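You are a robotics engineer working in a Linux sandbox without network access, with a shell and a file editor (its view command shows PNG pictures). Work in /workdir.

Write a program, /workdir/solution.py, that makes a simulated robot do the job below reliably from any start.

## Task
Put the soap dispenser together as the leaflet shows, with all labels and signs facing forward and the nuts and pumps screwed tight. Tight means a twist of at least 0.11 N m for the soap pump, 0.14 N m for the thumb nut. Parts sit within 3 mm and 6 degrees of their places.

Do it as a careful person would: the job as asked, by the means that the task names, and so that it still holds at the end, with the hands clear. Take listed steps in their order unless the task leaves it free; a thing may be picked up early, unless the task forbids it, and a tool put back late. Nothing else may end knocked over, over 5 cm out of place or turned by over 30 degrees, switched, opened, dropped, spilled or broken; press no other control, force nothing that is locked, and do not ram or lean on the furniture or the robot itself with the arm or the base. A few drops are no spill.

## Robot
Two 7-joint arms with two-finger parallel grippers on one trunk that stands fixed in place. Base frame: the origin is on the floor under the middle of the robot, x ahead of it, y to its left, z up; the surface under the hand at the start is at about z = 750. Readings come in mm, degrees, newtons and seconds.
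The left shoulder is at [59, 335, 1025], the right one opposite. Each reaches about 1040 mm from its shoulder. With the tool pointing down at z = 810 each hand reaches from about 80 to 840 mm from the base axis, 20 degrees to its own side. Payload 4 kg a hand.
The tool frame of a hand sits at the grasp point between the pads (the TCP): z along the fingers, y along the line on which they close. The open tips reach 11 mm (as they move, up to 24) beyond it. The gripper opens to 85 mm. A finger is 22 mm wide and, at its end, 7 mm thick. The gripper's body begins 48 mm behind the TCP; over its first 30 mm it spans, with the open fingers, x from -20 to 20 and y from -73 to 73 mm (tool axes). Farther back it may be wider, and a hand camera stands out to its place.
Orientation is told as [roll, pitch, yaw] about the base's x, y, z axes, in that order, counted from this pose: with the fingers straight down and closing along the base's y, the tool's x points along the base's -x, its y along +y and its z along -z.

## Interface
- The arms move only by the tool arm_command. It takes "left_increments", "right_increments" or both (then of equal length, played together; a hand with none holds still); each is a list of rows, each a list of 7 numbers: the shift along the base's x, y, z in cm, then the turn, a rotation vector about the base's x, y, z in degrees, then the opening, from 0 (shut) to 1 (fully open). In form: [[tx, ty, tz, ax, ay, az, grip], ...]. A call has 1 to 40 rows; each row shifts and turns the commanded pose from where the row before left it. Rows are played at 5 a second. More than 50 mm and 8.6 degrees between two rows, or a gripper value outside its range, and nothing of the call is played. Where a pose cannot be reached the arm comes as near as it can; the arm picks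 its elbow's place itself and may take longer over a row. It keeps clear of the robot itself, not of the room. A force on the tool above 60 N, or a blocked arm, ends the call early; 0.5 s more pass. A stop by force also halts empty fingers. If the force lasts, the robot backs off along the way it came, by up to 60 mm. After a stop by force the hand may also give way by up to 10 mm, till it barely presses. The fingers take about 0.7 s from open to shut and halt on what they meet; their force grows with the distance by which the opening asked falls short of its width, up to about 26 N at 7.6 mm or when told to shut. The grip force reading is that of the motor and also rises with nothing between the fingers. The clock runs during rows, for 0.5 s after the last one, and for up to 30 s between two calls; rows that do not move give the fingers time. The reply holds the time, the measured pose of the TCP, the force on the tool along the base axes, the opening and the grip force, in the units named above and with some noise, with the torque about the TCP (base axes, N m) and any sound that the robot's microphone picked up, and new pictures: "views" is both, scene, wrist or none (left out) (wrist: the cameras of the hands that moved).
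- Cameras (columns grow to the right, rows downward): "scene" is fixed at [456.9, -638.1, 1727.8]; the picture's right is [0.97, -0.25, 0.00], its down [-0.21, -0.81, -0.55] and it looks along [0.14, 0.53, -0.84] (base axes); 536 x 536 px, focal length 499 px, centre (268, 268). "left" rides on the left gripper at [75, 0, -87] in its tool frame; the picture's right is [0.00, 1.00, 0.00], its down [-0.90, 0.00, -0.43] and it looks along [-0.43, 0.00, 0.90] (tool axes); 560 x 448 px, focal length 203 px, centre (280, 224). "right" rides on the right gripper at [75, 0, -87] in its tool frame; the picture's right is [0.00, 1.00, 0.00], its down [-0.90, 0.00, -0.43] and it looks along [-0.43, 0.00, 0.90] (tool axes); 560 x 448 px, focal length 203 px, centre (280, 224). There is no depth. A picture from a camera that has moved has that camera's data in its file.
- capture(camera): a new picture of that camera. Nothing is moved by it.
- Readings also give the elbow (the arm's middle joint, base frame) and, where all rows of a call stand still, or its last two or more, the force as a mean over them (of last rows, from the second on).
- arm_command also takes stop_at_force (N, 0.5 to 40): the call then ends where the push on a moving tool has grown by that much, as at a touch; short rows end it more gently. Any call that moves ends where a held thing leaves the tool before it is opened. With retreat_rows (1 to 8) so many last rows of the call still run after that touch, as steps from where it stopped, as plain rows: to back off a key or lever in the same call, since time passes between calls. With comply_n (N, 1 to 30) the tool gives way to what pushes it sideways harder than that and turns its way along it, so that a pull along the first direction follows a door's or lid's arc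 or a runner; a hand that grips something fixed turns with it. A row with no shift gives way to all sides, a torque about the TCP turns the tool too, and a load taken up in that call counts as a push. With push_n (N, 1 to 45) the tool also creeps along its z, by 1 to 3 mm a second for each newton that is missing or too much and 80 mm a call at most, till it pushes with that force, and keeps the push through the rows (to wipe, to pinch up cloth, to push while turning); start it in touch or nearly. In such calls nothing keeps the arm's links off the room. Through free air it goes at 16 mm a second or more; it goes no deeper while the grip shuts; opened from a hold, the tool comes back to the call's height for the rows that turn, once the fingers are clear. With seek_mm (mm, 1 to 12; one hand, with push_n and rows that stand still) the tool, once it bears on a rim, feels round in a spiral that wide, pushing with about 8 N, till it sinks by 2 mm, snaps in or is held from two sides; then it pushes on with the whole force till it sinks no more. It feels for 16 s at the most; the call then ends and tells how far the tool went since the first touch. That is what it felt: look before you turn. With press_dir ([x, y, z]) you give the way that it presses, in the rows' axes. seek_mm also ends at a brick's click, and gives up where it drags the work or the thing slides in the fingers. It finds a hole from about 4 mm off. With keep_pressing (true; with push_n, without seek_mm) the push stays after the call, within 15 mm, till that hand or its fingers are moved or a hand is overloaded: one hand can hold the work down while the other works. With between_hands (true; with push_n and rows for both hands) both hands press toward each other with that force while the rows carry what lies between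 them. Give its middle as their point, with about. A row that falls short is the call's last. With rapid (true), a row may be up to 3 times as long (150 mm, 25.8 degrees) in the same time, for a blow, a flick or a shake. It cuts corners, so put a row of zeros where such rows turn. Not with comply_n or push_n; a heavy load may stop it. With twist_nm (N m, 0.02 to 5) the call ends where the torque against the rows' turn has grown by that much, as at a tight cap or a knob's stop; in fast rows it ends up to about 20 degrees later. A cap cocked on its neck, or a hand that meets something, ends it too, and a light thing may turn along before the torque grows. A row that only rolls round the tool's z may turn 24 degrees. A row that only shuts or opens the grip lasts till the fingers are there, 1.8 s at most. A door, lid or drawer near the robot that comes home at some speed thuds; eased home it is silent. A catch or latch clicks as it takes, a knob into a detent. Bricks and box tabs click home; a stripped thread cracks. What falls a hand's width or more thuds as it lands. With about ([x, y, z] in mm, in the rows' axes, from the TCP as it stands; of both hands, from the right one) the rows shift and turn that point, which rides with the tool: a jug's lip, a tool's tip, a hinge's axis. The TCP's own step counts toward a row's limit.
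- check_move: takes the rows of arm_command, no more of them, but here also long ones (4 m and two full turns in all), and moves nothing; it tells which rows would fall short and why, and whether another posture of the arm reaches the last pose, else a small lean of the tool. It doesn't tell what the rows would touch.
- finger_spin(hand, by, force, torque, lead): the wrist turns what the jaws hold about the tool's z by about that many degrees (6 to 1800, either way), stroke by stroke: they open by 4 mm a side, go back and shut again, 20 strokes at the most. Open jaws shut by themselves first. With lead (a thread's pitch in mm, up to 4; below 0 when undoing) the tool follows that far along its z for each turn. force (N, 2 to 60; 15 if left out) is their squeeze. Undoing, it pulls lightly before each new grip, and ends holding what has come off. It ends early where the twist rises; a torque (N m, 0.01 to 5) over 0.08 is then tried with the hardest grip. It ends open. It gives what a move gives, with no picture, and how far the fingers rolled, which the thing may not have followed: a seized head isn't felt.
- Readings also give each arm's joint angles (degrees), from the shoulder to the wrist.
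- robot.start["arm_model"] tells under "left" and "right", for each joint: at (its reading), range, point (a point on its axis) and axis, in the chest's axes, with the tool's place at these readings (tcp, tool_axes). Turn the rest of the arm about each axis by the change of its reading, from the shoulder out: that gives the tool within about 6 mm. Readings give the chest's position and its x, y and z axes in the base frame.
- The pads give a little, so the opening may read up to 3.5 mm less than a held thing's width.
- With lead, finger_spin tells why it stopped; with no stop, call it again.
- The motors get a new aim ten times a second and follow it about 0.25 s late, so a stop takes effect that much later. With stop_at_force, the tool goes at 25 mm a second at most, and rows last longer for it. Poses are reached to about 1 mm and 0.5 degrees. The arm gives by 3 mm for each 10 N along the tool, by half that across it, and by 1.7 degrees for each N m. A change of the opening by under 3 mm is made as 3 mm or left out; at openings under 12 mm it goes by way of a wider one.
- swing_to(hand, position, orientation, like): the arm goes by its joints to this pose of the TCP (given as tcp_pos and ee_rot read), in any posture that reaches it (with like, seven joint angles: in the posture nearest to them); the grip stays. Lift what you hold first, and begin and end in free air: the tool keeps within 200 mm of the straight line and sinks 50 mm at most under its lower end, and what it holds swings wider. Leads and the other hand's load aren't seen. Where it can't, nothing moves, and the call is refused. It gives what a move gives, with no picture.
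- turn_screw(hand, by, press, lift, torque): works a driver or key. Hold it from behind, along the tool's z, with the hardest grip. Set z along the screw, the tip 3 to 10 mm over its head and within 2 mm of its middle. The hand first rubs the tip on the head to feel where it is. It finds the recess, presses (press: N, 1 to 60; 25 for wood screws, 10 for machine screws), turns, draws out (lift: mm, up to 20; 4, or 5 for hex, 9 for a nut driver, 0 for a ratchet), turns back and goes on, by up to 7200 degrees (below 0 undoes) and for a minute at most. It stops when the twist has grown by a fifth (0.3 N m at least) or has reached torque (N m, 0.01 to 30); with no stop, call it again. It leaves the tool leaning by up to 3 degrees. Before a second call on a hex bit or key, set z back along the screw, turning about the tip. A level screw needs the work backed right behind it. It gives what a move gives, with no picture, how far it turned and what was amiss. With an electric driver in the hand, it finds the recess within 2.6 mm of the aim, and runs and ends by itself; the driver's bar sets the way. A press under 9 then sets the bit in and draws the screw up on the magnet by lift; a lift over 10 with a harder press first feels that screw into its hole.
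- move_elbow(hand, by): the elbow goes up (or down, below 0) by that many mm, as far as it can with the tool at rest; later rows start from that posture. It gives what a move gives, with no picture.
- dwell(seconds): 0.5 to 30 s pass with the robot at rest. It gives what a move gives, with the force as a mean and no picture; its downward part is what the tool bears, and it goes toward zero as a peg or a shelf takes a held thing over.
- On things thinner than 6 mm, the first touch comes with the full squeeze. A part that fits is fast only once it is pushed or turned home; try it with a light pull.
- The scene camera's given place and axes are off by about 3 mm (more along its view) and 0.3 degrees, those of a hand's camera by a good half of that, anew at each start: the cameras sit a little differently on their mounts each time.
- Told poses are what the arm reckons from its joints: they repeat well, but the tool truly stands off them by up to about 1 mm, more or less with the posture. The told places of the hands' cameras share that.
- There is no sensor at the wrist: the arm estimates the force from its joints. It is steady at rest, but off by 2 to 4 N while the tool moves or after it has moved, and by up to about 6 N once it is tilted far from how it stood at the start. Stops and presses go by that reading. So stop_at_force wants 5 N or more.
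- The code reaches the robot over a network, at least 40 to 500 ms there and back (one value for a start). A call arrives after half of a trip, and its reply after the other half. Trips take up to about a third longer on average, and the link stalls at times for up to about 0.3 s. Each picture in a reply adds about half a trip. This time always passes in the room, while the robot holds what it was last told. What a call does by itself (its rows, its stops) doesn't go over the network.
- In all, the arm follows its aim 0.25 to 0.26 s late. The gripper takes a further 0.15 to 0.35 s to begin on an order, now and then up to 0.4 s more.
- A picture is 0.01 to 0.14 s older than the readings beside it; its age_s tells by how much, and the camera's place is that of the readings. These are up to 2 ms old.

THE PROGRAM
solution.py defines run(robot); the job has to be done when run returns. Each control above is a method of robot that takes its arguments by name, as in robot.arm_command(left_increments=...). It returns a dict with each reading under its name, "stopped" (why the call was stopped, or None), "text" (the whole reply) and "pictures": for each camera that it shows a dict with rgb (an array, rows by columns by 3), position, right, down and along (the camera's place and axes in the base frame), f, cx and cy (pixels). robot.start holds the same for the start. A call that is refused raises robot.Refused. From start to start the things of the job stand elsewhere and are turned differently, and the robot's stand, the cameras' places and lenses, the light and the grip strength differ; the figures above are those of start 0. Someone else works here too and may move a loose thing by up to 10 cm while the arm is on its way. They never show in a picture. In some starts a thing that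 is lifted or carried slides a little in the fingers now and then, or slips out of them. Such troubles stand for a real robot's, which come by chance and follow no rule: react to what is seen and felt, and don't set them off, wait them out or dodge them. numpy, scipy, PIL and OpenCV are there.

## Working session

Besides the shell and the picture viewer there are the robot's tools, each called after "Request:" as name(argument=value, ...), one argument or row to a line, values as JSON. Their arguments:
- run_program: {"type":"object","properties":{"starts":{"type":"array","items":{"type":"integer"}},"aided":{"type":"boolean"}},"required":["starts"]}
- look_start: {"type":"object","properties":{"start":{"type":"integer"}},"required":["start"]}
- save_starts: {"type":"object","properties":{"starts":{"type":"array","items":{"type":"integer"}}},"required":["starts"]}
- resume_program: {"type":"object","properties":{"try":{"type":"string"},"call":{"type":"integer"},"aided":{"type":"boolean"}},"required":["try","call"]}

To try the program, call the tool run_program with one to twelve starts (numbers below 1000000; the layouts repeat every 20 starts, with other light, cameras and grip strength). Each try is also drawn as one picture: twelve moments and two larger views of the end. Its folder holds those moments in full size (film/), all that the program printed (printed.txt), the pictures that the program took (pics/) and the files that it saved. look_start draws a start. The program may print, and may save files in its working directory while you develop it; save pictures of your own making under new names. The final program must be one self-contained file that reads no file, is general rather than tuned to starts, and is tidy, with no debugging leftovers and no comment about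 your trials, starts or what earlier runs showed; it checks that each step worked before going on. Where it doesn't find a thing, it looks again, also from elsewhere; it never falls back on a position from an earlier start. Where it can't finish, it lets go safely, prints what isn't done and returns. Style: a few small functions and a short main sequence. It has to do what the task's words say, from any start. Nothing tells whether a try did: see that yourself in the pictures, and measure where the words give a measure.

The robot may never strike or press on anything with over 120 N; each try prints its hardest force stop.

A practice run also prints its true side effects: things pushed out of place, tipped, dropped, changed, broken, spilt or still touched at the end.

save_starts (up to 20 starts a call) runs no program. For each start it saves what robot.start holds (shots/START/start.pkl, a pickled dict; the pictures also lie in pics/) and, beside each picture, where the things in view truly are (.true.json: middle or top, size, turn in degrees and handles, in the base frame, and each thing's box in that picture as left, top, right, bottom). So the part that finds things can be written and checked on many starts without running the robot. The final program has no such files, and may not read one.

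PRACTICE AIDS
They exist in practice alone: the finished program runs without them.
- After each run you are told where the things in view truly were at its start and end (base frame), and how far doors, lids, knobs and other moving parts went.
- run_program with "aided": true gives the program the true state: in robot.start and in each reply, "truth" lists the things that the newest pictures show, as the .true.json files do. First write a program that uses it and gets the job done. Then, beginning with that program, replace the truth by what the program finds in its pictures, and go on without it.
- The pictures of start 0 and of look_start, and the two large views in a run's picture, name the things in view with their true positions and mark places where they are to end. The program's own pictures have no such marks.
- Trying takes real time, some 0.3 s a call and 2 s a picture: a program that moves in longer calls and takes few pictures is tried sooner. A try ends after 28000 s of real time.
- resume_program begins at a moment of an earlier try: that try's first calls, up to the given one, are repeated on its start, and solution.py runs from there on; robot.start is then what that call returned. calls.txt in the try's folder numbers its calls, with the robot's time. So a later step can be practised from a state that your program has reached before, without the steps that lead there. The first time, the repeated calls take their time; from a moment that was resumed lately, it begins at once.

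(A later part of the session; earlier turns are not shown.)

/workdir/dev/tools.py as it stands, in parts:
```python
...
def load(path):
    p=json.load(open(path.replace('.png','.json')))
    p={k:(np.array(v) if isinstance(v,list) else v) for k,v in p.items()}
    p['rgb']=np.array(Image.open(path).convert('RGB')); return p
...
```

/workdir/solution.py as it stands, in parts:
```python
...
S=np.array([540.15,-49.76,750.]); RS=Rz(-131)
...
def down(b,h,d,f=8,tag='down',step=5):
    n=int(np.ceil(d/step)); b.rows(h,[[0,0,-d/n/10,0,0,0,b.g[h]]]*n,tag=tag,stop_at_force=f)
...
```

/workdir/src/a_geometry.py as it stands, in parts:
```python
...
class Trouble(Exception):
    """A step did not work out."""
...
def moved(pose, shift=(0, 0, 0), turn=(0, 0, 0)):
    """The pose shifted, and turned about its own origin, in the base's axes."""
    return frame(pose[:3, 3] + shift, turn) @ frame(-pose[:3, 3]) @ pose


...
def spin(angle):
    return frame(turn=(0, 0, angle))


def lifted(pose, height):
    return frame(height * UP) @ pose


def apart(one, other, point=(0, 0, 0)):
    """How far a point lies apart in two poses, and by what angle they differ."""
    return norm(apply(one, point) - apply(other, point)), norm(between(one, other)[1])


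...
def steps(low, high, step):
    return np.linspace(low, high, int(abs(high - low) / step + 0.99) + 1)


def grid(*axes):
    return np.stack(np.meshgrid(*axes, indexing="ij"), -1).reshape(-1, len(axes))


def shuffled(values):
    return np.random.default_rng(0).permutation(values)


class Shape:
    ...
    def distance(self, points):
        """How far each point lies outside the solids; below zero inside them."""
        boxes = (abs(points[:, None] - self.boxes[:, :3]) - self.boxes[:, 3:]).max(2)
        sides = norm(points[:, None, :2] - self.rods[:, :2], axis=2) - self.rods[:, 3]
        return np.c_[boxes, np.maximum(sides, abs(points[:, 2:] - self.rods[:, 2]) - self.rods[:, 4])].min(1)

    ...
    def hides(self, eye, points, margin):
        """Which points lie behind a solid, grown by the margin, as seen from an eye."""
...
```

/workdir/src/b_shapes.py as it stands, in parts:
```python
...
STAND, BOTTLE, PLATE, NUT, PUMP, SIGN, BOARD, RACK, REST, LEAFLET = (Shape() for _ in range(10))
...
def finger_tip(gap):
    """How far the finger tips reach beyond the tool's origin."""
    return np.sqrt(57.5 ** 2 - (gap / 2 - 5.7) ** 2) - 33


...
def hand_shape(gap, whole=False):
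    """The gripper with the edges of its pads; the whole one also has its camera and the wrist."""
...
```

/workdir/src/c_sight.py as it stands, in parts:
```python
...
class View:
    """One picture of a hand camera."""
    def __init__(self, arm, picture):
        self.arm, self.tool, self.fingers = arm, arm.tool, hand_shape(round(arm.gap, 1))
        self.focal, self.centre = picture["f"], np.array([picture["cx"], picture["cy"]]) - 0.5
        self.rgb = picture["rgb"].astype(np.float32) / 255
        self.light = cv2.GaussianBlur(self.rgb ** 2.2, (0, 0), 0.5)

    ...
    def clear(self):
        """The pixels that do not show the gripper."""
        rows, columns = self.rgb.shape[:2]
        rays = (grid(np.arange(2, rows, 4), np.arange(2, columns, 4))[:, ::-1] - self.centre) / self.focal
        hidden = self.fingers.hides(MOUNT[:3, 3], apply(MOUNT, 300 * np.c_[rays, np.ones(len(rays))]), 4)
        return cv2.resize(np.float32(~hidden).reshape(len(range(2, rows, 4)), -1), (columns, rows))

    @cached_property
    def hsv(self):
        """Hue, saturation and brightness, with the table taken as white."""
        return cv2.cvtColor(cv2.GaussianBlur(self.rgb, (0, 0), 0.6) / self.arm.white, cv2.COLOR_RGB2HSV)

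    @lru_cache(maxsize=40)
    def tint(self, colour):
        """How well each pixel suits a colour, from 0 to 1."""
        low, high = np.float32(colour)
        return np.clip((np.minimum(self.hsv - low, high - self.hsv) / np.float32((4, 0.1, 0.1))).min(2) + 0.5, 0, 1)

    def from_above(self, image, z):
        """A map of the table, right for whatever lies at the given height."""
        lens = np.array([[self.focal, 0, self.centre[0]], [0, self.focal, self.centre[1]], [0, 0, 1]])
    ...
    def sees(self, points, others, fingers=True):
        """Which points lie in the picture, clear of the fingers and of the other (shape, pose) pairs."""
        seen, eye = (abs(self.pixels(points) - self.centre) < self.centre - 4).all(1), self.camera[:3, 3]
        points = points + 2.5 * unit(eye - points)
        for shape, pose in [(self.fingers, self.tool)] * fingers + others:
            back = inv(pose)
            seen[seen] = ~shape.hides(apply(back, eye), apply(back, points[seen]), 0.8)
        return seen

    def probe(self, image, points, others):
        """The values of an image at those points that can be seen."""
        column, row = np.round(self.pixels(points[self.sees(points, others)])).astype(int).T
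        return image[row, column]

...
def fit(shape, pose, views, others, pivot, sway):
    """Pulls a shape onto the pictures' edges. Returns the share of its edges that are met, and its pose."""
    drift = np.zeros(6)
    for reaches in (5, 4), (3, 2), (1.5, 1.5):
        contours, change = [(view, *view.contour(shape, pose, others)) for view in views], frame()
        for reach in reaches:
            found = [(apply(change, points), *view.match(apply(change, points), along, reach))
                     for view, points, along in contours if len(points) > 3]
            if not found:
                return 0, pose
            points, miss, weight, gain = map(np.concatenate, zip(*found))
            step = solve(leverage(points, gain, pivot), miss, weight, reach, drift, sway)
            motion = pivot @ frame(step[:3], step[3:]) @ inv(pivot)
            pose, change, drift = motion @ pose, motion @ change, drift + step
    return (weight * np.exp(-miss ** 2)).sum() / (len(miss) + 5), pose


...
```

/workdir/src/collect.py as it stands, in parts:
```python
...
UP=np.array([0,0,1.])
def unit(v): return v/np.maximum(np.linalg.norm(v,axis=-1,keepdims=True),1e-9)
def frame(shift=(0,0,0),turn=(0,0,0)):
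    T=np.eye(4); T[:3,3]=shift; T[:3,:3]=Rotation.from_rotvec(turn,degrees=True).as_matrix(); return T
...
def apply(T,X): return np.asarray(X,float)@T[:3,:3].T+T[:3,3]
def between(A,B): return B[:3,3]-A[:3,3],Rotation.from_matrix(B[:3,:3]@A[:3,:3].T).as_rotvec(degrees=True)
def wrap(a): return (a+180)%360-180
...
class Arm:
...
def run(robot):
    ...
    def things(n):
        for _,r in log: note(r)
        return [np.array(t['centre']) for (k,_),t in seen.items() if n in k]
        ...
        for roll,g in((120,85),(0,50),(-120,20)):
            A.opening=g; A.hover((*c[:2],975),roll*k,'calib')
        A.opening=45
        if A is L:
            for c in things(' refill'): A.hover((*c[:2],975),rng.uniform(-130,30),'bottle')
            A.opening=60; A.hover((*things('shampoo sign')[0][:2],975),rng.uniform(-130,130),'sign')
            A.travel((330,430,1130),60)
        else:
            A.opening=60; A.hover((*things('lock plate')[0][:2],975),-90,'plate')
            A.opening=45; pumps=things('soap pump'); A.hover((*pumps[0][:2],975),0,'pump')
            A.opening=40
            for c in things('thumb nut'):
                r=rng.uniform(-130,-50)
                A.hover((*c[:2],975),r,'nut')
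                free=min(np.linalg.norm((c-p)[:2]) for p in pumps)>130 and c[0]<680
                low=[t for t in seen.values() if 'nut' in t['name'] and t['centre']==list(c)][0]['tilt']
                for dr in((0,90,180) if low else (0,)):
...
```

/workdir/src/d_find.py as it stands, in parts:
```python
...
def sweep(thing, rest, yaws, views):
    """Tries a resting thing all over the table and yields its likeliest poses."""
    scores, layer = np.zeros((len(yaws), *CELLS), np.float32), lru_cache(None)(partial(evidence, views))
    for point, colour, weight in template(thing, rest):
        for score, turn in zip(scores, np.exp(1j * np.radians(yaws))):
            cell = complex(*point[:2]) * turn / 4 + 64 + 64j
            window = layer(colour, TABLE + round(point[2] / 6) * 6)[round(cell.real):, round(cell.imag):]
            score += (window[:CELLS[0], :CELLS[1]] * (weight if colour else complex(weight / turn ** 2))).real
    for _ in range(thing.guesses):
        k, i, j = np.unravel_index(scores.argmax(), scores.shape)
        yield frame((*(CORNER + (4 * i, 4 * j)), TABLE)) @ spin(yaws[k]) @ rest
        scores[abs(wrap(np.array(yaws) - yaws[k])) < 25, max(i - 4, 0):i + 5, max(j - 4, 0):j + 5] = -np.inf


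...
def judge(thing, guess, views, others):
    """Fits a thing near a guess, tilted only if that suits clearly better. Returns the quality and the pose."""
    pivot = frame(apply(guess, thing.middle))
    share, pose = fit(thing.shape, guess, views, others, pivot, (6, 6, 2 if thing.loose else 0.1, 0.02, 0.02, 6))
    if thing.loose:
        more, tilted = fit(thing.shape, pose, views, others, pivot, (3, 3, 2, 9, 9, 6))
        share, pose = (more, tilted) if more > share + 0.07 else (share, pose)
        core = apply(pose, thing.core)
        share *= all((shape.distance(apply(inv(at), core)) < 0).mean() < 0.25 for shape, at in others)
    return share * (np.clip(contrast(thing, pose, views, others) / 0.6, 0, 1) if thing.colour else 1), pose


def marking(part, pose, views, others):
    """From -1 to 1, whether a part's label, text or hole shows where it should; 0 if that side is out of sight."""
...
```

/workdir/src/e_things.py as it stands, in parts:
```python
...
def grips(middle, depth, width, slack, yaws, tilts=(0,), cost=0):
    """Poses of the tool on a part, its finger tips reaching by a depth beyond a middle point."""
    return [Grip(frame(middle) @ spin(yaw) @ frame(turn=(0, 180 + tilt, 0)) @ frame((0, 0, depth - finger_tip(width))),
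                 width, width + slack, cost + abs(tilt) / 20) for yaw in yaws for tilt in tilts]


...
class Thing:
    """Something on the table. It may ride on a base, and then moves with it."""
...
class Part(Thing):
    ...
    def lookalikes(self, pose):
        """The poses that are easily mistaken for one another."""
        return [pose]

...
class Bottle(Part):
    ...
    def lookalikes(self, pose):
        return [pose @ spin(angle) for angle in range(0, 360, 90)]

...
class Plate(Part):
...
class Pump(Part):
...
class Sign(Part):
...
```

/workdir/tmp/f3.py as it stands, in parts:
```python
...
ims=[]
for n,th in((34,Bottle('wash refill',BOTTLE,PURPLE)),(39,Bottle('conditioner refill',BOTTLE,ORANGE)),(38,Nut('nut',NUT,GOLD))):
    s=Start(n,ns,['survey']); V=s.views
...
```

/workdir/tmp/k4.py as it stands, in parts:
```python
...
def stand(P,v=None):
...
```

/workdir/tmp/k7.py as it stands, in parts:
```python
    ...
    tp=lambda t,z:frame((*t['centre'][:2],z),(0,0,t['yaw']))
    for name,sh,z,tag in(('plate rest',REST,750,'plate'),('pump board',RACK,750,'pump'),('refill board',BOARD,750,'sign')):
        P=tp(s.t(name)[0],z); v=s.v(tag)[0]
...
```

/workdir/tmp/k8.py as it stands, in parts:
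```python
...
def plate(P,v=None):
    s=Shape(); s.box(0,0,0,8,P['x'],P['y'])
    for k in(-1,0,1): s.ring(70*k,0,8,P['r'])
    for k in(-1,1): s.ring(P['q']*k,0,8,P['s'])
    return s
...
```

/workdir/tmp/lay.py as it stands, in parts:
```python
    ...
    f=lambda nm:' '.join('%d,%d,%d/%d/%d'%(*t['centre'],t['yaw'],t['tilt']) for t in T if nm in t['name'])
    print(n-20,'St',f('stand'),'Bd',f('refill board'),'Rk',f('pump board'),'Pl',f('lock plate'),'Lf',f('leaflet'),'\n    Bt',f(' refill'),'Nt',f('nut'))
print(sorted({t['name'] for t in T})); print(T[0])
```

```bash
cd /workdir && mv src/collect.py dev/collect.py && cat > src/f_arm.py <<'E'


# ---------------------------------------------------------------- moving

SAFE = 950
DOWN = frame(turn=(0, 180, 0))
STILL = np.zeros(6)


def upright(position, yaw):
    return frame(position) @ spin(yaw) @ DOWN


def attitude(tool):
    """A tool's pose as six numbers: its position, how it leans, and its yaw."""
    axis = np.cross(-UP, tool[:3, 2])
    lean = unit(axis) * np.degrees(np.arctan2(norm(axis), -tool[2, 2]))
    level = frame(turn=-lean) @ tool
    return np.r_[tool[:3, 3], lean[:2], np.degrees(np.arctan2(-level[0, 1], level[1, 1]))]


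class Arm:
    """One arm with its camera, and the part that it holds."""

    def __init__(self, robot, side):
        self.robot, self.side, self.sign = robot, side, 1 if side == "left" else -1
        self.shoulder, self.mount, self.white = np.array([59, 335 * self.sign, 1025]), MOUNT, None
        self.aim, self.opening, self.part, self.hold, self.width = frame(), 85, None, None, 0
        self.read(robot.start)

    def read(self, reply):
        position, angles, self.gap, joints = (
            reply[f"{self.side}_{name}"] for name in ("tcp_pos", "ee_rot", "finger_gap", "joint angles"))
        self.tool = frame(position, Rotation.from_euler("xyz", angles, degrees=True).as_rotvec(degrees=True)) @ DOWN
        self.reply, self.roll = reply, -self.sign * joints[6]
        if reply.get("stopped") or max(apart(self.aim, self.tool)) > 2:
            self.aim = self.tool
        if self.part:
            self.part.pose = self.tool @ self.hold
        if self.part and self.gap < self.width - 5:
            self.part.pose, self.part = None, None
            raise Trouble("it slipped out of the fingers")
        return reply.get("stopped")

    def posture(self, tool):
        """About how the wrist would be rolled and bent at a pose, and how far from the shoulder it would be."""
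        wrist = apply(tool, (0, 0, -310)) - self.shoulder
        stretch, ahead = norm(wrist), unit(wrist)
        along, above = (421 ** 2 - 314 ** 2 + stretch ** 2) / (2 * stretch), unit(UP - ahead * ahead[2])
        outward = 0.99 * above + 0.14 * self.sign * unit(np.array([-ahead[1], ahead[0], 0]))
        forearm = unit(wrist - along * ahead - np.sqrt(max(421 ** 2 - along ** 2, 0)) * outward) @ tool[:3, :3]
        return np.degrees(np.arctan2(forearm[1], forearm[0])), np.degrees(np.arccos(forearm[2])), stretch

    def strain(self, tool):
        """How awkward a pose is for the arm; endless if it is out of reach."""
        roll, bend, stretch = self.posture(tool)
        if abs(roll) < 160 and 25 < bend < 108 and 275 < stretch < 712 and tool[1, 3] * self.sign > -290:
            return (roll / 150) ** 4 + ((stretch - 490) / 200) ** 2
        return np.inf

    def rolled(self, position, roll):
        """The upright pose at which the wrist has a given roll."""
        return upright(position, roll - self.posture(upright(position, 0))[0])

    def lowest(self, tool):
        """The lowest point of the hand and of what it holds."""
        points = hand_shape(round(self.gap), True).cloud
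        points = apply(tool, np.r_[points, apply(self.hold, self.part.shape.cloud)] if self.part else points)
        return points[points[:, 2] < points[:, 2].min() + 1].mean(0)

    def aloft(self, tool, height=SAFE):
        return lifted(tool, max(height - self.lowest(tool)[2], 0))

    def eased(self, tool):
        """A pose that is too far off is leant towards the shoulder, about its lowest point."""
        pivot = self.lowest(tool)
        while self.posture(tool)[2] > 714 and tool[2, 2] < -0.3:
            axis = unit(np.cross(apply(tool, (0, 0, -310)) - pivot, self.shoulder - pivot))
            tool = frame(pivot, 0.5 * axis) @ frame(-pivot) @ tool
        return tool

    def play(self, rows, **options):
        """Plays rows of shifts and turns, and tells why they were stopped, if they were."""
        for batch in (rows[first:first + 40] for first in range(0, len(rows), 40)):
            for row in batch:
                self.aim = moved(self.aim, row[:3], row[3:])
            batch = [np.r_[row[:3] / 10, row[3:], self.opening / 85].tolist() for row in batch]
            if stopped := self.read(self.robot.arm_command(**{f"{self.side}_increments": batch}, **options)):
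                return stopped

    def follow(self, poses, pace=48, **options):
        """Moves through poses and tells whether a touch ended that early."""
        rows, at = [], self.aim
        for pose in map(self.eased, poses):
            shift, turn = between(at, pose)
            count = int(max(norm(shift) / pace, norm(turn) / 8.4)) + 1
            rows, at = rows + [np.r_[shift, turn] / count] * count, pose
        stopped = self.play(rows + [STILL], **options)
        if not (options and stopped) and max(apart(self.tool, at)) > 5:
            raise Trouble(stopped or "the arm fell short")
        return bool(stopped)

    def lower(self, tool, pace=5):
        """Goes to a pose from straight above, and tells whether it touched something first."""
        heights = steps(max(self.tool[2, 3] - tool[2, 3], 0), 0, 25)
        return self.follow([lifted(tool, z) for z in heights], pace, stop_at_force=8)

    def rise(self, height=SAFE):
        if (rest := height - self.lowest(self.tool)[2]) > 5:
            self.follow([lifted(self.aim, z) for z in steps(0, rest, 45)[1:]])

    def travel(self, goal):
        """Goes up, and over everything to above a pose, turning the way round that the wrist allows."""
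        self.rise()
        if abs(wrap(self.roll - self.posture(self.tool)[0])) > 25:
            self.unwind()
        start, change = attitude(self.tool), attitude(self.aloft(goal)) - attitude(self.tool)

        def route(turn):
            span = np.r_[change[:5], turn]
            ways = start + np.outer(steps(0, 1, 1 / max(norm(span[:3]) / 45, norm(span[3:]) / 8, 1)), span)
            return [self.aloft(frame(way[:3], (*way[3:5], 0)) @ spin(way[5]) @ DOWN) for way in ways]

        rolls = np.unwrap([self.roll, *(self.posture(tool)[0] for tool in route(wrap(change[5])))], period=360)
        self.follow(route(wrap(change[5]) - 360 * round(rolls[-1] / 360))[1:])

    def unwind(self):
        """Swings into the usual posture, with the elbow up."""
        self.rise(SAFE + 60)
        angles = Rotation.from_matrix((self.tool @ DOWN)[:3, :3]).as_euler("xyz", degrees=True)
        like = [0, 20, 0, 80, 0, 80, -self.sign * float(self.posture(self.tool)[0])]
        self.read(self.robot.swing_to(hand=self.side, position=self.tool[:3, 3].tolist(), orientation=angles.tolist(), like=like))

    def park(self):
        spot = upright((430, 510 * self.sign, 1110), 180)
        if apart(self.tool, spot)[0] > 10:
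            self.travel(spot)
            self.unwind()

    def set_fingers(self, opening):
        self.opening = opening
        self.play([STILL] * 2)
E
cat > src/g_bench.py <<'E'


# ---------------------------------------------------------------- the table

SURE, ENOUGH = 0.62, 0.42
Plan = namedtuple("Plan", "arm grip target")


def best(options):
    return max(options, key=lambda option: option[0], default=(0, None))


def crowding(tool, opening, cloud):
    """What it costs to bring the hand straight down past a cloud of points; endless if it would hit one."""
    hand, cost = hand_shape(opening, True), 0
    bottom = apply(tool, hand.cloud)[:, 2].min()
    points = apply(inv(tool), cloud[(cloud[:, 2] > bottom - 12) & (norm(cloud[:, :2] - tool[:2, 3], axis=1) < 300)])
    for margin, price in (12, 0.5), (6, 1), (3, 2), (1.5, 3), (0, np.inf):
        points = points[hand.hides(apply(inv(tool), tool[:3, 3] - 1e5 * UP), points, margin)]
        cost += price if len(points) else 0
    return cost if bottom > TABLE else np.inf


class Bench:
    """Both arms, and what is known of the things on the table."""

    def __init__(self, robot):
        self.arms = [Arm(robot, side) for side in ("left", "right")]
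        self.stand, board, rack, self.rest = (
            Thing("stand", STAND), Thing("refill board", BOARD), Thing("pump board", RACK), Thing("plate rest", REST))
        kinds = ("shampoo", GREEN, -70), ("conditioner", ORANGE, 0), ("body wash", PURPLE, 70)
        self.plate = Plate("lock plate", None, (0, 16, 118), self.rest)
        self.parts = [*(Bottle(f"{kind} refill", colour, (x, 16, 12), board) for kind, colour, x in kinds), self.plate,
                      *(Nut(f"{side} thumb nut", GOLD, (x, 16, 126), rack) for side, x in (("left", -125), ("right", 125))),
                      *(Pump(f"{kind} pump", BLACK, (x, 16, 132), rack) for kind, _, x in kinds),
                      *(Sign(f"{kind} sign", colour, (x, -35, 12), board) for kind, colour, x in kinds)]
        self.things = [self.stand, board, rack, Thing("leaflet", LEAFLET), *self.parts, self.rest]

    def others(self, *skipped):
        held = [arm.part for arm in self.arms]
        return [(thing.shape, thing.pose) for thing in self.things if thing.pose is not None and thing not in (*skipped, *held)]

    def cloud(self, *skipped):
        return np.concatenate([np.zeros((0, 3))] + [apply(pose, shape.cloud) for shape, pose in self.others(*skipped)])

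    def move(self, thing, pose):
        for rider in self.parts:
            if rider.base is thing and rider.pose is not None:
                rider.pose = pose @ inv(thing.pose) @ rider.pose
        thing.pose = pose

    def use(self, arm):
        self.arms[arm.sign > 0].park()
        return arm

    def look(self, arm):
        """Takes a picture, and learns from it how a held part sits in the fingers."""
        arm.play([STILL], views="wrist")
        view = View(arm, arm.reply["pictures"][arm.side])
        if part := arm.part:
            part.pose = fit(part.shape, part.pose, [view], [], arm.tool, part.play)[1]
            arm.hold = inv(arm.tool) @ part.pose
            view.load = [(part.shape, part.pose)]
        return view

    def look_from(self, arm, tool):
        self.use(arm).travel(tool)
        if arm.tool[2, 3] > tool[2, 3] + 10 and arm.lower(tool):
            raise Trouble("something is in the way")
        return self.look(arm)

    def find(self, thing, views):
        """Fits a thing where it is expected or else anywhere on the table, and tells whether it was found."""
        others = self.others(thing)
        found = [judge(thing, guess, views, others) for guess in thing.expected()]
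        if best(found)[0] < SURE:
            found += [judge(thing, guess, views, others) for rest in thing.rests for guess in sweep(thing, *rest, views)]
        quality, pose = best(found)
        if quality > ENOUGH:
            self.move(thing, pose)
        return quality > ENOUGH

    def orient(self, part, views):
        """Picks the likeliest of a part's lookalike poses, and tells whether it is clearly the one."""
        others = self.others(part)
        options = [judge(part, pose, views, others) for pose in part.lookalikes(part.pose)]
        options = [(quality + 0.25 * marking(part, pose, views, others) - 0.002 * apart(pose, part.pose)[1] / 10, pose)
                   for quality, pose in options]
        merit, part.pose = best(options)
        facing = part.pose[:3, :3] @ part.facing
        return merit > best([option for option in options if option[1][:3, :3] @ part.facing @ facing < 0.5])[0] + 0.15

    def overview(self):
        views = []
        for arm in self.arms:
            own = [self.look_from(arm, upright((x, y * arm.sign, 1060), yaw * arm.sign))
                   for x, y, yaw in ((450, 120, 90), (540, 260, 180), (450, 330, 270))]
            table = grid(steps(330, 600, 10), steps(-200, 150, 10), [TABLE])
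            arm.white = np.median(np.concatenate([view.probe(view.rgb, table, []) for view in own]), 0)
            views += own
        return views

    def calibrate(self, arm):
        views = []
        for roll, arm.opening in (120, 85), (0, 50), (-120, 20):
            views.append(self.look_from(arm, arm.rolled(self.stand.pose[:3, 3] + 225 * UP, roll * arm.sign)))
        calibrate(arm, self.stand, views, self.others(self.stand))

    def survey(self):
        """Looks over the whole table and finds everything that is not on the stand yet."""
        views = self.overview()
        if not self.find(self.stand, views):
            raise Trouble("the stand is not to be seen")
        for arm in self.arms[::-1]:
            if arm.mount is MOUNT:
                self.calibrate(arm)
        for thing in self.things[1:-1]:
            if thing.base is not self.stand and not self.find(thing, views):
                thing.pose = None
        for part in self.parts:
            if part.base is not self.stand and part.pose is not None:
                self.orient(part, views)
                self.seat(part)
        if self.rest.pose is None and self.plate.pose is not None:
            self.rest.pose = lifted(self.plate.pose, TABLE - self.plate.pose[2, 3])

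    def seat(self, part):
        """Notes what a part stands on."""
        part.base = None
        for base in self.stand, part.store:
            if base.pose is not None and base.shape.distance(apply(inv(base.pose), apply(part.pose, part.shape.cloud))).min() < 2.5:
                part.base = base
                break

    def vantages(self, part):
        """Poses from which to see a part from all round: first from safely above, then from as low as there is room."""
        middle, cloud = apply(part.pose, part.middle), self.cloud()
        arm = min(self.arms, key=lambda arm: arm.posture(upright(middle, 0))[2])
        for rolls, heights in ((110, -110, 0), [975]), ((-50, 50, 145, -145, 0), steps(middle[2] + 70, 975, 30)):
            for roll in rolls:
                side = arm.rolled(middle, roll * arm.sign) @ frame((60, 0, 0))
                tools = (arm.eased(lifted(side, height - middle[2])) for height in heights)
                if (tool := next((tool for tool in tools if crowding(tool, 85, cloud) == 0), None)) is not None:
                    yield arm, tool

    def inspect(self, part):
        """Looks at a part from around it until it is clear how it lies. Tells whether it was there."""
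        views = []
        for arm, tool in self.vantages(part):
            views.append(self.look_from(arm, tool))
            if len(views) > 1:
                if not all(self.find(thing, views) for thing in (part.base, part) if thing):
                    return False
                if self.orient(part, views):
                    break
        self.seat(part)
        return True

    def search(self, part):
        """Looks for a part from close by, all over the table."""
        for arm, y, x in product(self.arms[::-1], (430, 260, 90), (620, 380)):
            views = [self.look_from(arm, arm.rolled((x, y * arm.sign, 990), roll)) for roll in (90, -90)]
            if self.find(part, views) and self.inspect(part):
                return True

    def locate(self, part):
        if part.pose is None or not self.inspect(part):
            part.pose, part.base = None, None
            self.survey()
            if not (part.pose is not None and self.inspect(part) or self.search(part)):
                raise Trouble("it is not to be seen")

    def in_place(self, part):
        """Whether a part sits in its place on the stand, screwed down or not."""
        shift, turn = between(part.place, inv(self.stand.pose) @ part.pose)
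        yaw = 0 if part.thread else min(abs(wrap(turn[2] - allowed)) for allowed in part.turns)
        return norm(shift[:2]) < 2.5 and -2.5 < shift[2] < part.thread + 2.5 and part.pose[2, 2] > 0.995 and yaw < 5

    def plan(self, part):
        """The arm, grip and target with which the part is moved most easily."""
        cloud = self.cloud(part)

        @lru_cache(maxsize=None)
        def room(grip, target):
            pose, grip = part.pose if target is None else targets[target].pose, part.grips[grip]
            return crowding(pose @ grip.pose, grip.opening, np.r_[cloud, apply(pose, part.shape.cloud)])

        targets = [target for target in part.targets(self.stand) if target.base is self.stand
                   or part.shape.distance(apply(inv(target.pose), self.cloud(part, target.base))).min() > 12]
        options = []
        for arm, (g, grip) in product(self.arms, enumerate(part.grips)):
            if (cost := grip.cost + arm.strain(part.pose @ grip.pose)) < np.inf:
                options += [(cost + target.cost + arm.strain(target.pose @ grip.pose), arm, g, t) for t, target in enumerate(targets)]
        least, plan = np.inf, None
        for cost, arm, g, t in sorted(options, key=lambda option: option[0]):
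            if cost < least and cost + room(g, None) < least and (total := cost + room(g, None) + room(g, t)) < least:
                least, plan = total, Plan(arm, part.grips[g], targets[t])
        if not plan:
            raise Trouble("there is no room to take it")
        return plan
E
cat > src/h_job.py <<'E'


# ---------------------------------------------------------------- the job

def home_in(bench, arm, thing, place, height):
    """Brings the hand to a height above a place on a thing, watching that thing on the way. Returns the tool's goal."""
    def goal():
        return thing.pose @ place @ (inv(arm.hold) if arm.part else frame())

    def watch(views):
        before = thing.pose
        if not bench.find(thing, views):
            raise Trouble(f"the {thing.name} is not where it was")
        return max(apart(before, thing.pose, place[:3, 3])) < 6

    for _ in range(4):
        views = [bench.look_from(arm, arm.aloft(goal()))]
        if watch(views):
            if arm.lower(lifted(goal(), height)):
                raise Trouble("something is in the way")
            if watch(views + [bench.look(arm)]):
                return goal()
        if not arm.part:
            break
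    raise Trouble(f"the {thing.name} has been moved")


def pick(bench, arm, part, grip):
    bench.use(arm).set_fingers(grip.opening)
    goal = home_in(bench, arm, part, grip.pose, apply(part.pose, part.shape.cloud)[:, 2].max() + 15 - arm.lowest(part.pose @ grip.pose)[2])
    if arm.lower(goal) and arm.tool[2, 3] > goal[2, 3] + 2.5:
        raise Trouble("the fingers met something")
    arm.set_fingers(0)
    if abs(arm.gap - grip.width) > 3.5:
        arm.set_fingers(grip.opening)
        raise Trouble("the fingers did not close on it")
    arm.hold = inv(arm.tool) @ part.pose
    arm.hold[1, 3] = inv(grip.pose)[1, 3]
    arm.part, arm.width, part.origin, part.base = part, arm.gap, part.pose, None
    arm.follow([lifted(arm.aim, part.depth + 6)], 8)


def let_go(arm, opening):
    arm.part = None
    arm.set_fingers(opening)
    arm.follow([lifted(arm.aim, 25)], 8)


def put(bench, arm, part, grip, target):
    for _ in range(4):
        goal = home_in(bench, arm, target.base, target.place, part.depth + 6)
        arm.lower(lifted(goal, -5), 3)
        if arm.tool[2, 3] < goal[2, 3] + 2.5:
            part.base = target.base
            return let_go(arm, grip.opening)
    raise Trouble("it does not go in")


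def put_back(arm):
    """Sets a held part down where it was taken."""
    goal = arm.part.origin @ inv(arm.hold)
    arm.travel(goal)
    arm.lower(lifted(goal, -5))
    let_go(arm, min(arm.width + 12, 85))


def screw(bench, part):
    """Runs a part down its thread in long strokes, then tightens it."""
    grip = part.grips[0]
    place = lifted(part.place, 1.5) @ grip.pose
    position = (bench.stand.pose @ place)[:3, 3]
    arm = bench.use(min(bench.arms, key=lambda arm: arm.strain(arm.rolled(position, 0))))
    arm.set_fingers(grip.opening)

    def take_hold():
        ...


def install(bench, part):
    for _ in range(10):
        try:
            bench.locate(part)
            if not bench.in_place(part):
                arm, grip, target = bench.plan(part)
                pick(bench, arm, part, grip)
                put(bench, arm, part, grip, target)
            elif part.thread and not part.tight:
                screw(bench, part)
            else:
                return True
        except Trouble as trouble:
            print(f"{part.name}: {trouble}")
            for arm in bench.arms:
                if arm.part:
                    put_back(arm)
                arm.rise()


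def run(robot):
    bench = Bench(robot)
    bench.survey()
    for part in bench.parts:
        if not install(bench, part):
            break
    for arm in bench.arms:
        arm.park()
E
```

```text
(no output)
```

```bash
cd /workdir && python3 - <<'E'
import re
p='src/h_job.py'; s=open(p).read()
a=s.index('def screw('); b=s.index('def install(')
s=s[:a]+'''def roll(arm, angle, lead=0, **options):
    """Turns the tool clockwise about its own axis, following a thread."""
    count, axis = int(abs(angle) / 20) + 1, arm.aim[:3, 2]
    return arm.play([np.r_[axis * lead / 360, axis] * angle / count] * count + [STILL], **options)


def wind_back(arm, part, position):
    """Turns the open hand back as far as the wrist and the part's shape allow, and sets it round the part again."""
    angle = part.repeat * ((150 - arm.roll) // part.repeat)
    if angle > 0:
        arm.follow([lifted(arm.aim, part.overhang)])
        roll(arm, -angle)
    if arm.lower(upright(position, attitude(arm.aim)[5])) and arm.tool[2, 3] > position[2] + 2.5:
        raise Trouble("the fingers met something")


def screw(bench, part):
    """Runs a part down its thread in long strokes, then tightens it."""
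    seated = lifted(part.pose, bench.stand.pose[2, 3] + part.place[2, 3] + 1 - part.pose[2, 3])
    _, arm, grip = best((-grip.cost - arm.strain(seated @ grip.pose), arm, grip)
                        for arm, grip in product(bench.arms, part.grips) if grip.pose[2, 2] < -0.99)
    bench.use(arm).set_fingers(grip.opening)
    place = inv(bench.stand.pose) @ seated
    place[:2, 3] = part.place[:2, 3]
    goal = home_in(bench, arm, bench.stand, place @ grip.pose, 30 + part.overhang)
    while part.slack > 5:
        wind_back(arm, part, goal[:3, 3])
        arm.set_fingers(0)
        if abs(arm.gap - grip.width) > 3.5:
            raise Trouble("the fingers did not close on it")
        start = arm.roll
        stopped = roll(arm, min(part.slack, arm.roll + 155), part.lead, twist_nm=0.25)
        part.slack -= max(start - arm.roll, 20)
        arm.set_fingers(grip.opening)
    for _ in range(12):
        if arm.roll < -90 or arm.tool[2, 3] > goal[2, 3] + 5:
            wind_back(arm, part, goal[:3, 3])
        stopped = arm.read(arm.robot.finger_spin(hand=arm.side, by=36, torque=0.25, lead=part.lead))
        if stopped:
            part.tight = "twist" in stopped
            break
    let_go(arm, grip.opening)


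'''+s[b:]
s=s.replace("            part.base = target.base\n","            part.base, part.tight, part.slack = target.base, False, part.free_turn\n")
open(p,'w').write(s)

p='src/c_sight.py'; s=open(p).read()
s=s.replace("self.arm, self.tool, self.fingers = arm, arm.tool, hand_shape(round(arm.gap, 1))","self.arm, self.tool, self.fingers, self.load = arm, arm.tool, hand_shape(round(arm.gap, 1)), []")
s=s.replace("* fingers + others:","* fingers + self.load + others:").replace("@lru_cache(maxsize=40)","@lru_cache(maxsize=12)")
open(p,'w').write(s)
p='src/d_find.py'; s=open(p).read()
s=s.replace("thing.guesses","thing.tries").replace("(6, 6, 2 if thing.loose else 0.1, 0.02, 0.02, 6)","(6, 6, 2 if thing.loose else 0.3, 0.01, 0.01, 6)")
s="\n\n"+s.lstrip("\n")
open(p,'w').write(s)
E
cat > src/e_things.py <<'E'


# ---------------------------------------------------------------- the parts

GREEN = ((88, 0.22, 0.15), (168, 2, 9))
ORANGE = ((12, 0.47, 0.3), (35, 2, 9))
PURPLE = ((252, 0.2, 0.15), (340, 2, 9))
GOLD = ((36, 0.44, 0.2), (62, 2, 9))
BLACK = ((-9, -1, -1), (369, 0.35, 0.6))

Grip = namedtuple("Grip", "pose width opening cost")


class Target(namedtuple("Target", "base place cost")):
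    @property
    def pose(self):
        return self.base.pose @ self.place


def grips(middle, depth, width, slack, yaws, tilts=(0,), cost=0):
    """Poses of the tool on a part, its finger tips reaching by a depth beyond a middle point."""
    return [Grip(frame(middle) @ spin(yaw) @ frame(turn=(0, 180 + tilt, 0)) @ frame((0, 0, depth - finger_tip(width))),
                 width, width + slack, cost + abs(tilt) / 20) for yaw in yaws for tilt in tilts]


def slants(*angles):
    return [*angles, *(-angle for angle in angles)]


class Thing:
    """Something on the table. It may ride on a base, and then moves with it."""
    loose, middle, tries, rests = False, (0, 0, 0), 2, [(frame(), range(0, 360, 3))]

    def __init__(self, name, shape, colour=None):
        self.name, self.shape, self.colour, self.pose, self.base = name, shape, colour, None, None

    def expected(self):
        return [] if self.pose is None else [self.pose]


class Part(Thing):
    """A part: its place on the stand, how deep it slides in, and how high it rests there until it is screwed down."""
    loose, tries, label, turns, thread, free_turn, holders = True, 4, (0, 0), [0], 0, 0, []
    mark, plain, facing, boldness = np.zeros((1, 3)), np.zeros((1, 3)), (0, 0, 0), 1
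    play = (2, 0.3, 1, 0.5, 3, 0.5)

    def __init__(self, name, colour, place, store):
        super().__init__(name, self.shape, colour)
        self.place, self.store, self.origin, self.tight, self.slack = frame(place), store, None, False, 0
        points = shuffled(grid(*map(steps, self.shape.cloud.min(0) - 12, self.shape.cloud.max(0) + 12, [2] * 3)))
        distance, bare = self.shape.distance(points), (points[:, 2] < self.label[0]) | (points[:, 2] > self.label[1])
        self.core, self.halo = points[bare & (distance < -0.5)][:60], points[abs(distance - 9) < 3][:90]

    def expected(self):
        return super().expected() or [self.store.pose @ holder for holder in self.holders if self.store.pose is not None]

    def lookalikes(self, pose):
        """The poses that are easily mistaken for one another."""
        return [pose]

    def spots(self):
        """Where the part can be put down on its store in order to be taken anew."""
        return [holder @ spin(turn) for holder in self.holders for turn in (0, 180)]

    def targets(self, stand):
        places = [Target(stand, lifted(self.place, self.thread) @ spin(turn), 0) for turn in self.turns]
        return places + [Target(self.store, spot, 20) for spot in self.spots()
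                         if self.store.pose is not None and max(apart(self.store.pose @ spot, self.pose)) > 15]


class Bottle(Part):
    shape, middle, depth, label = BOTTLE, (0, 0, 67), 22, (36, 96)
    rests = [(frame((0, 0, 4)), range(0, 90, 10)), (frame((0, 52, 27), (90, 0, 0)), range(0, 360, 10))]
    grips = (grips((0, 0, 120), 11, 24, 16, range(0, 360, 15))
             + grips((0, 0, 82), 12, 48, 12, range(0, 360, 90), slants(30, 45, 60, 75, 90), 2))
    mark, plain = (grid(steps(-15, 15, 5), [-24], zs) for zs in ((50, 58, 66, 74, 82), (30, 34, 97)))
    facing, boldness, play = (0, -1, 0), 0.25, (2, 0.3, 1, 0.5, 3, 3)

    def lookalikes(self, pose):
        return [pose @ spin(angle) for angle in range(0, 360, 90)]

    def spots(self):
        return [frame((x, y, 8)) @ spin(yaw) for x, y, yaw in product((-75, 0, 75), (-25, 55), range(0, 360, 45))]


class Plate(Part):
    shape, middle, depth, turns = PLATE, (0, 0, 4), 17, [0, 180]
    rests = [(frame((0, 0, z)), range(0, 180, 3)) for z in (20, 3)]
    grips = grips((0, 0, 4), 5, 44, 14, (0, 180))


class Nut(Part):
    shape, middle, depth, turns = NUT, (0, 0, 7), 1, range(0, 360, 45)
    thread, lead, free_turn, repeat, overhang = 8.5, 1.2, 2300, 10, 0
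    tries, rests = 6, [(frame((0, 0, 4)), [0])]
    grips = (grips((0, 0, 7), 4.5, 22, 12, range(0, 360, 15))
             + grips((0, 0, 8), 1, 22, 12, range(0, 360, 15), slants(15, 30))
             + grips((0, 0, 9), 0, 22, 12, range(0, 360, 15), slants(45, 60)))
    mark, plain = grid((-1, 0, 1), (-1, 0, 1), [0]), grid((-5, 5), (-5, -3, 3, 5), [0])
    facing, boldness = (0, 0, -1), -0.2

    def lookalikes(self, pose):
        turns = [frame(), frame(turn=(180, 0, 0))] + [spin(yaw) @ frame(turn=(86, 0, 0)) for yaw in range(0, 360, 30)]
        return [pose] + [frame(apply(pose, self.middle)) @ turn @ frame(np.negative(self.middle)) for turn in turns]

    def spots(self):
        return [frame((x, -65, 8)) @ spin(yaw) for x, yaw in product((-70, 0, 70), self.turns)]

    def targets(self, stand):
        return [target for target in super().targets(stand) if target.cost or self.pose[2, 2] > 0.98]


class Pump(Part):
    shape, middle, depth, holders = PUMP, (0, 0, 20), 101, [frame((x, 40, 118)) for x in (-70, 0, 70)]
    thread, lead, free_turn, repeat, overhang = 6, 3, 690, 180, 55
    rests = [(frame((0, 0, 16), (0, 98 * k, 0)), range(0, 360, 10)) for k in (-1, 1)]
    grips = (grips((0, 0, 9), 7, 32, 14, (90, 270))
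             + grips((0, 0, 9), 7, 32, 14, (60, 75, 105, 120, 240, 255, 285, 300), cost=1)
             + grips((0, 0, 10), 3, 32, 14, range(0, 360, 15), slants(30, 45, 60), 2))
    play = (2, 0.3, 1, 0.5, 3, 3)


class Sign(Part):
    shape, middle, depth, holders = SIGN, (0, 0, 14), 8, [frame((x, -75, 8)) for x in (-72, 0, 72)]
    rests = [(frame((0, 14, 5), (90, 0, 0)), range(0, 180, 10))]
    grips = grips((0, 0, 18), 4, 52, 6, (90, 270), [0, *slants(20, 25, 30, 45, 60)])
    mark, plain = (grid(steps(-16, 16, 2), [-2], zs) for zs in ((12, 14, 16), (25,)))
    facing, boldness = (0, -1, 0), 0.2

    def lookalikes(self, pose):
        return [pose, pose @ spin(180)]
E
cat > dev/debug.py <<'E'


# ================================================================ DEV WRAPPER
import time as _time, pickle as _pickle, traceback as _tb
np.set_printoptions(precision=1, suppress=True, linewidth=200)
_L = open('debug.txt', 'w'); _S = dict(t=0, n=0, truth={}, bench=None, looks=[], calls=[])
def _log(*a): print(f"[{_S['n']} {_S['t']:.0f}s]", *a, file=_L, flush=True)
def _p(T):
    if T is None: return 'None'
    return '%.1f,%.1f,%.1f y%.1f t%.1f' % (*T[:3, 3], np.degrees(np.arctan2(T[1, 0], T[0, 0])), np.degrees(np.arccos(np.clip(T[2, 2], -1, 1))))
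def _tool(a): return '%s %.1f,%.1f,%.1f lean %.0f,%.0f yaw %.0f' % (a.side[0], *attitude(a.tool)) + ' roll %.0f/%.0f' % (a.roll, a.posture(a.tool)[0])
_MID = {STAND: (0, 0, 67.5), BOTTLE: (0, 0, 67.5), PLATE: (0, 0, 4), NUT: (0, 0, 7), PUMP: (0, -7.5, -26), SIGN: (0, 0, 14), BOARD: (0, 0, 8), RACK: (0, 0, 59), LEAFLET: (0, 0, 133), REST: (0, 0, 10)}
def _err(thing, pose=None):
    pose = thing.pose if pose is None else pose
    if pose is None: return ''
    key = 'soap pump' if thing.shape is PUMP else 'thumb nut' if thing.shape is NUT else thing.name
    c = apply(pose, _MID[thing.shape]); T = [t for t in _S['truth'] if key in t['name']]
    if not T: return ''
    t = min(T, key=lambda t: norm(c - t['centre']))
    return 'ERR %s y%.0f T%d' % (c - t['centre'], wrap(np.degrees(np.arctan2(pose[1, 0], pose[0, 0])) - t['yaw']), t['tilt'])
class _Robot:
    def __init__(s, r): s.r = r; s.start = r.start; s.Refused = r.Refused
    def __getattr__(s, name):
        def call(**kw):
            try: r = getattr(s.r, name)(**kw)
            except s.r.Refused as e: _log('REFUSED', name, e); raise
            _S['n'] += 1; _S['t'] = r.get('time', _S['t'])
            if r.get('pictures'): _S['truth'] = r.get('truth', [])
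            side = kw.get('hand') or ('left' if 'left_increments' in kw else 'right')
            extra = [l[:170] for l in r['text'].split('\n') if l and not l.startswith(('left_', 'right_', 'chest', 'time', 'stopped', 'strokes')) and 'allow a turn' not in l and 'picture' not in l]
            if r.get('stopped') or extra: _log('   >', name, side[0], (r.get('stopped') or '')[:100], *extra, r.get(side + '_tcp_pos'), 'F', r.get(side + '_ft_force'), r.get(side + '_ft_torque'), 'gap', r.get(side + '_finger_gap'))
            _S['calls'].append((_S['n'], name, side, {k: v for k, v in r.items() if k.startswith(side) or k in ('time', 'stopped')}))
            return r
        return call
def _wrap(owner, name, before=None, after=None):
    get = owner.get if isinstance(owner, dict) else lambda n: getattr(owner, n)
    f = get(name)
    def g(*a, **k):
        if before: before(*a, **k)
        t0 = _time.process_time(); r = f(*a, **k); _S['cpu'] = _time.process_time() - t0
        if after: after(r, *a, **k)
        return r
    owner.__setitem__(name, g) if isinstance(owner, dict) else setattr(owner, name, g)
_G = globals(); _Q = []
_wrap(_G, 'judge', after=lambda r, *a: _Q.append(r[0]))
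_M = []
_wrap(_G, 'marking', after=lambda r, *a: _M.append(r))
_wrap(Bench, '__init__', after=lambda r, b, *a: _S.update(bench=b))
_wrap(Bench, 'find', lambda *a: _Q.clear(), lambda r, b, t, v: _log('  find', t.name, len(v), 'v', r, 'q %.2f/%.2f n%d' % (_Q[0] if _Q else 0, max(_Q, default=0), len(_Q)), _p(t.pose), _err(t), '%.1fs' % _S['cpu']))
_wrap(Bench, 'orient', lambda *a: (_Q.clear(), _M.clear()), lambda r, b, t, v: len(_Q) > 1 and _log('  orient', t.name, r, ' '.join('%.0f/%.0f' % (100 * q, 10 * m) for q, m in zip(_Q, _M)), _p(t.pose), _err(t)))
def _after_look(v, b, a):
    _S['looks'].append(dict(n=_S['n'], side=a.side, tool=a.tool, gap=a.gap, mount=a.mount, white=a.white, held=a.part and a.part.name, hold=a.hold, before=_S['hold'], poses={t.name: t.pose for t in b.things}, truth=_S['truth']))
    if a.part:
        d = between(_S['hold'], a.hold); _log(' look', _tool(a), 'hold change', d[0], d[1], _err(a.part))
    else: _log(' look', _tool(a))
_wrap(Bench, 'look', lambda b, a: _S.update(hold=a.hold), _after_look)
_wrap(Bench, 'plan', after=lambda r, b, p: _log('PLAN', p.name, r[0].side, 'grip', attitude(r[1].pose), 'to', r[2].base.name, _p(r[2].place), 'rolls %.0f %.0f' % (r[0].posture(p.pose @ r[1].pose)[0], r[0].posture(r[2].pose @ r[1].pose)[0]), '%.1fs' % _S['cpu']))
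_wrap(Bench, 'in_place', after=lambda r, b, p: _log('IN_PLACE', p.name, r, *between(p.place, inv(b.stand.pose) @ p.pose)))
_wrap(Bench, 'survey', lambda b: _log('SURVEY'))
_wrap(Arm, 'unwind', lambda a: _log(' unwind', _tool(a), a.reply[a.side + '_joint angles']), lambda r, a: _log('     ->', _tool(a), a.reply[a.side + '_joint angles']))
_wrap(_G, 'pick', after=lambda r, b, a, p, g: _log(' picked', p.name, _tool(a), 'gap', a.gap))
_wrap(_G, 'let_go', lambda a, o: _log(' let go', _tool(a), a.part and _p(inv(_S['bench'].stand.pose) @ a.part.pose)))
_wrap(_G, 'screw', lambda b, p: _log('SCREW', p.name, p.slack), lambda r, b, p: _log(' screwed', p.tight, p.slack))
_wrap(_G, 'install', lambda b, p: _log('=====', p.name), lambda r, b, p: _log('===== done', p.name, r))
def _trouble(self, *a):
    Exception.__init__(self, *a); _log('TROUBLE', *a, '@', '<'.join(f.name for f in _tb.extract_stack()[::-1][1:9] if f.name not in ('g', '<listcomp>', '<genexpr>')))
Trouble.__init__ = _trouble
_run = run
def run(robot):
    try: _run(_Robot(robot))
    except BaseException:
        _log(_tb.format_exc()); print(_tb.format_exc()[-500:])
    finally:
        _log('END cpu %.0f' % _time.process_time()); _pickle.dump(dict(looks=_S['looks'], calls=_S['calls']), open('looks.pkl', 'wb'))
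E
cat > build.sh <<'E'
#!/bin/bash
cd /workdir; cat src/[a-h]_*.py > solution.py
for f in "$@"; do cat dev/$f.py >> solution.py; done
python3 -m py_compile solution.py && rm -rf __pycache__; wc -l solution.py
E
chmod +x build.sh; head -3 src/b_shapes.py; sed -i '1i\\n' src/b_shapes.py; ./build.sh debug; python3 --version; cd tmp && OMP_NUM_THREADS=1 python3 -c "
import sys,pickle,types,time; sys.path.insert(0,'..'); sys.dont_write_bytecode=True
import solution as S
r=pickle.load(open('../data/20.pkl','rb'))[0][1]
t=time.time(); b=S.Bench(types.SimpleNamespace(start=r)); print(time.time()-t)"
```

```text
# ---------------------------------------------------------------- the things (origin below, front along -y)

STAND, BOTTLE, PLATE, NUT, PUMP, SIGN, BOARD, RACK, REST, LEAFLET = (Shape() for _ in range(10))
1129 solution.py
Python 3.13.15
0.19657063484191895
```

Request:
run_program(
  starts=[0],
  aided=true,
)

```text
start 0: the program ran to its end; ended at 550 s after 195 calls; force stops 0; side effects: soap plate is still touched; picture: runs/018_start0/film.png
truly, at the start (base frame, mm): dispenser stand middle [540.0, -50.0, 817.0], turned -131.0 degrees; shampoo refill middle [605.0, 151.0, 825.0], turned -177.0 degrees; shampoo sign middle [530.0, 220.0, 772.0], turned -90.0 degrees; conditioner refill middle [645.0, 298.0, 825.0], turned -95.0 degrees; conditioner sign middle [530.0, 148.0, 772.0], turned -90.0 degrees; body wash refill middle [665.0, 220.0, 825.0], turned -87.0 degrees; body wash sign middle [530.0, 292.0, 772.0], turned -90.0 degrees; lock plate middle [720.0, -95.0, 774.0], turned -90.0 degrees; soap pump middle [640.0, -319.0, 842.0], turned -90.0 degrees; soap pump middle [640.0, -389.0, 842.0], turned -90.0 degrees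; soap pump middle [639.0, -459.0, 842.0], turned -90.0 degrees; thumb nut middle [700.0, -515.0, 761.0], turned 26.0 degrees; thumb nut middle [575.0, -324.0, 765.0], turned 157.0 degrees; refill board middle [605.0, 220.0, 758.0], turned -90.0 degrees; pump board middle [608.0, -389.0, 809.0], turned -90.0 degrees
truly, at the end (base frame, mm): dispenser stand middle [540.0, -50.0, 817.0], turned -131.0 degrees; shampoo refill middle [597.0, -7.0, 829.0], turned -131.0 degrees; conditioner refill middle [551.0, -60.0, 829.0], turned -131.0 degrees; body wash refill middle [506.0, -113.0, 829.0], turned -131.0 degrees; body wash sign middle [530.0, 292.0, 772.0], turned -90.0 degrees; lock plate middle [721.0, -96.0, 774.0], turned -90.0 degrees; soap pump middle [640.0, -319.0, 842.0], turned -90.0 degrees; soap pump middle [640.0, -389.0, 842.0], turned -90.0 degrees; soap pump middle [639.0, -459.0, 842.0], turned -90.0 degrees; thumb nut middle [700.0, -515.0, 761.0], turned 26.0 degrees; thumb nut middle [575.0, -324.0, 765.0], turned 157.0 degrees; plate rest middle [720.0, -95.0, 760.0], turned -90.0 degrees; dispenser leaflet middle [920.0, -139.0, 883.0], turned -82.0 degrees; pump board middle [608.0, -389.0, 809.0], turned -90.0 degrees; refill board middle [605.0, 220.0, 758.0], turned -90.0 degrees
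lock plate: the stand is not where it was
e 1044, in install
    put_back(arm)
    ~~~~~~~~^^^^^
  File "solution.py", line 980, in put_back
    arm.lower(lifted(goal, -5))
    ~~~~~~~~~^^^^^^^^^^^^^^^^^^
  File "solution.py", line 681, in lower
    return self.follow([lifted(tool, z) for z in heights], pace, stop_at_force=8)
           ~~~~~~~~~~~^^^^^^^^^^^^^^^^^^^^^^^^^^^^^^^^^^^^^^^^^^^^^^^^^^^^^^^^^^^
  File "solution.py", line 675, in follow
    raise Trouble(stopped or "the arm fell short")
<run_path>.Trouble: the arm fell short
```

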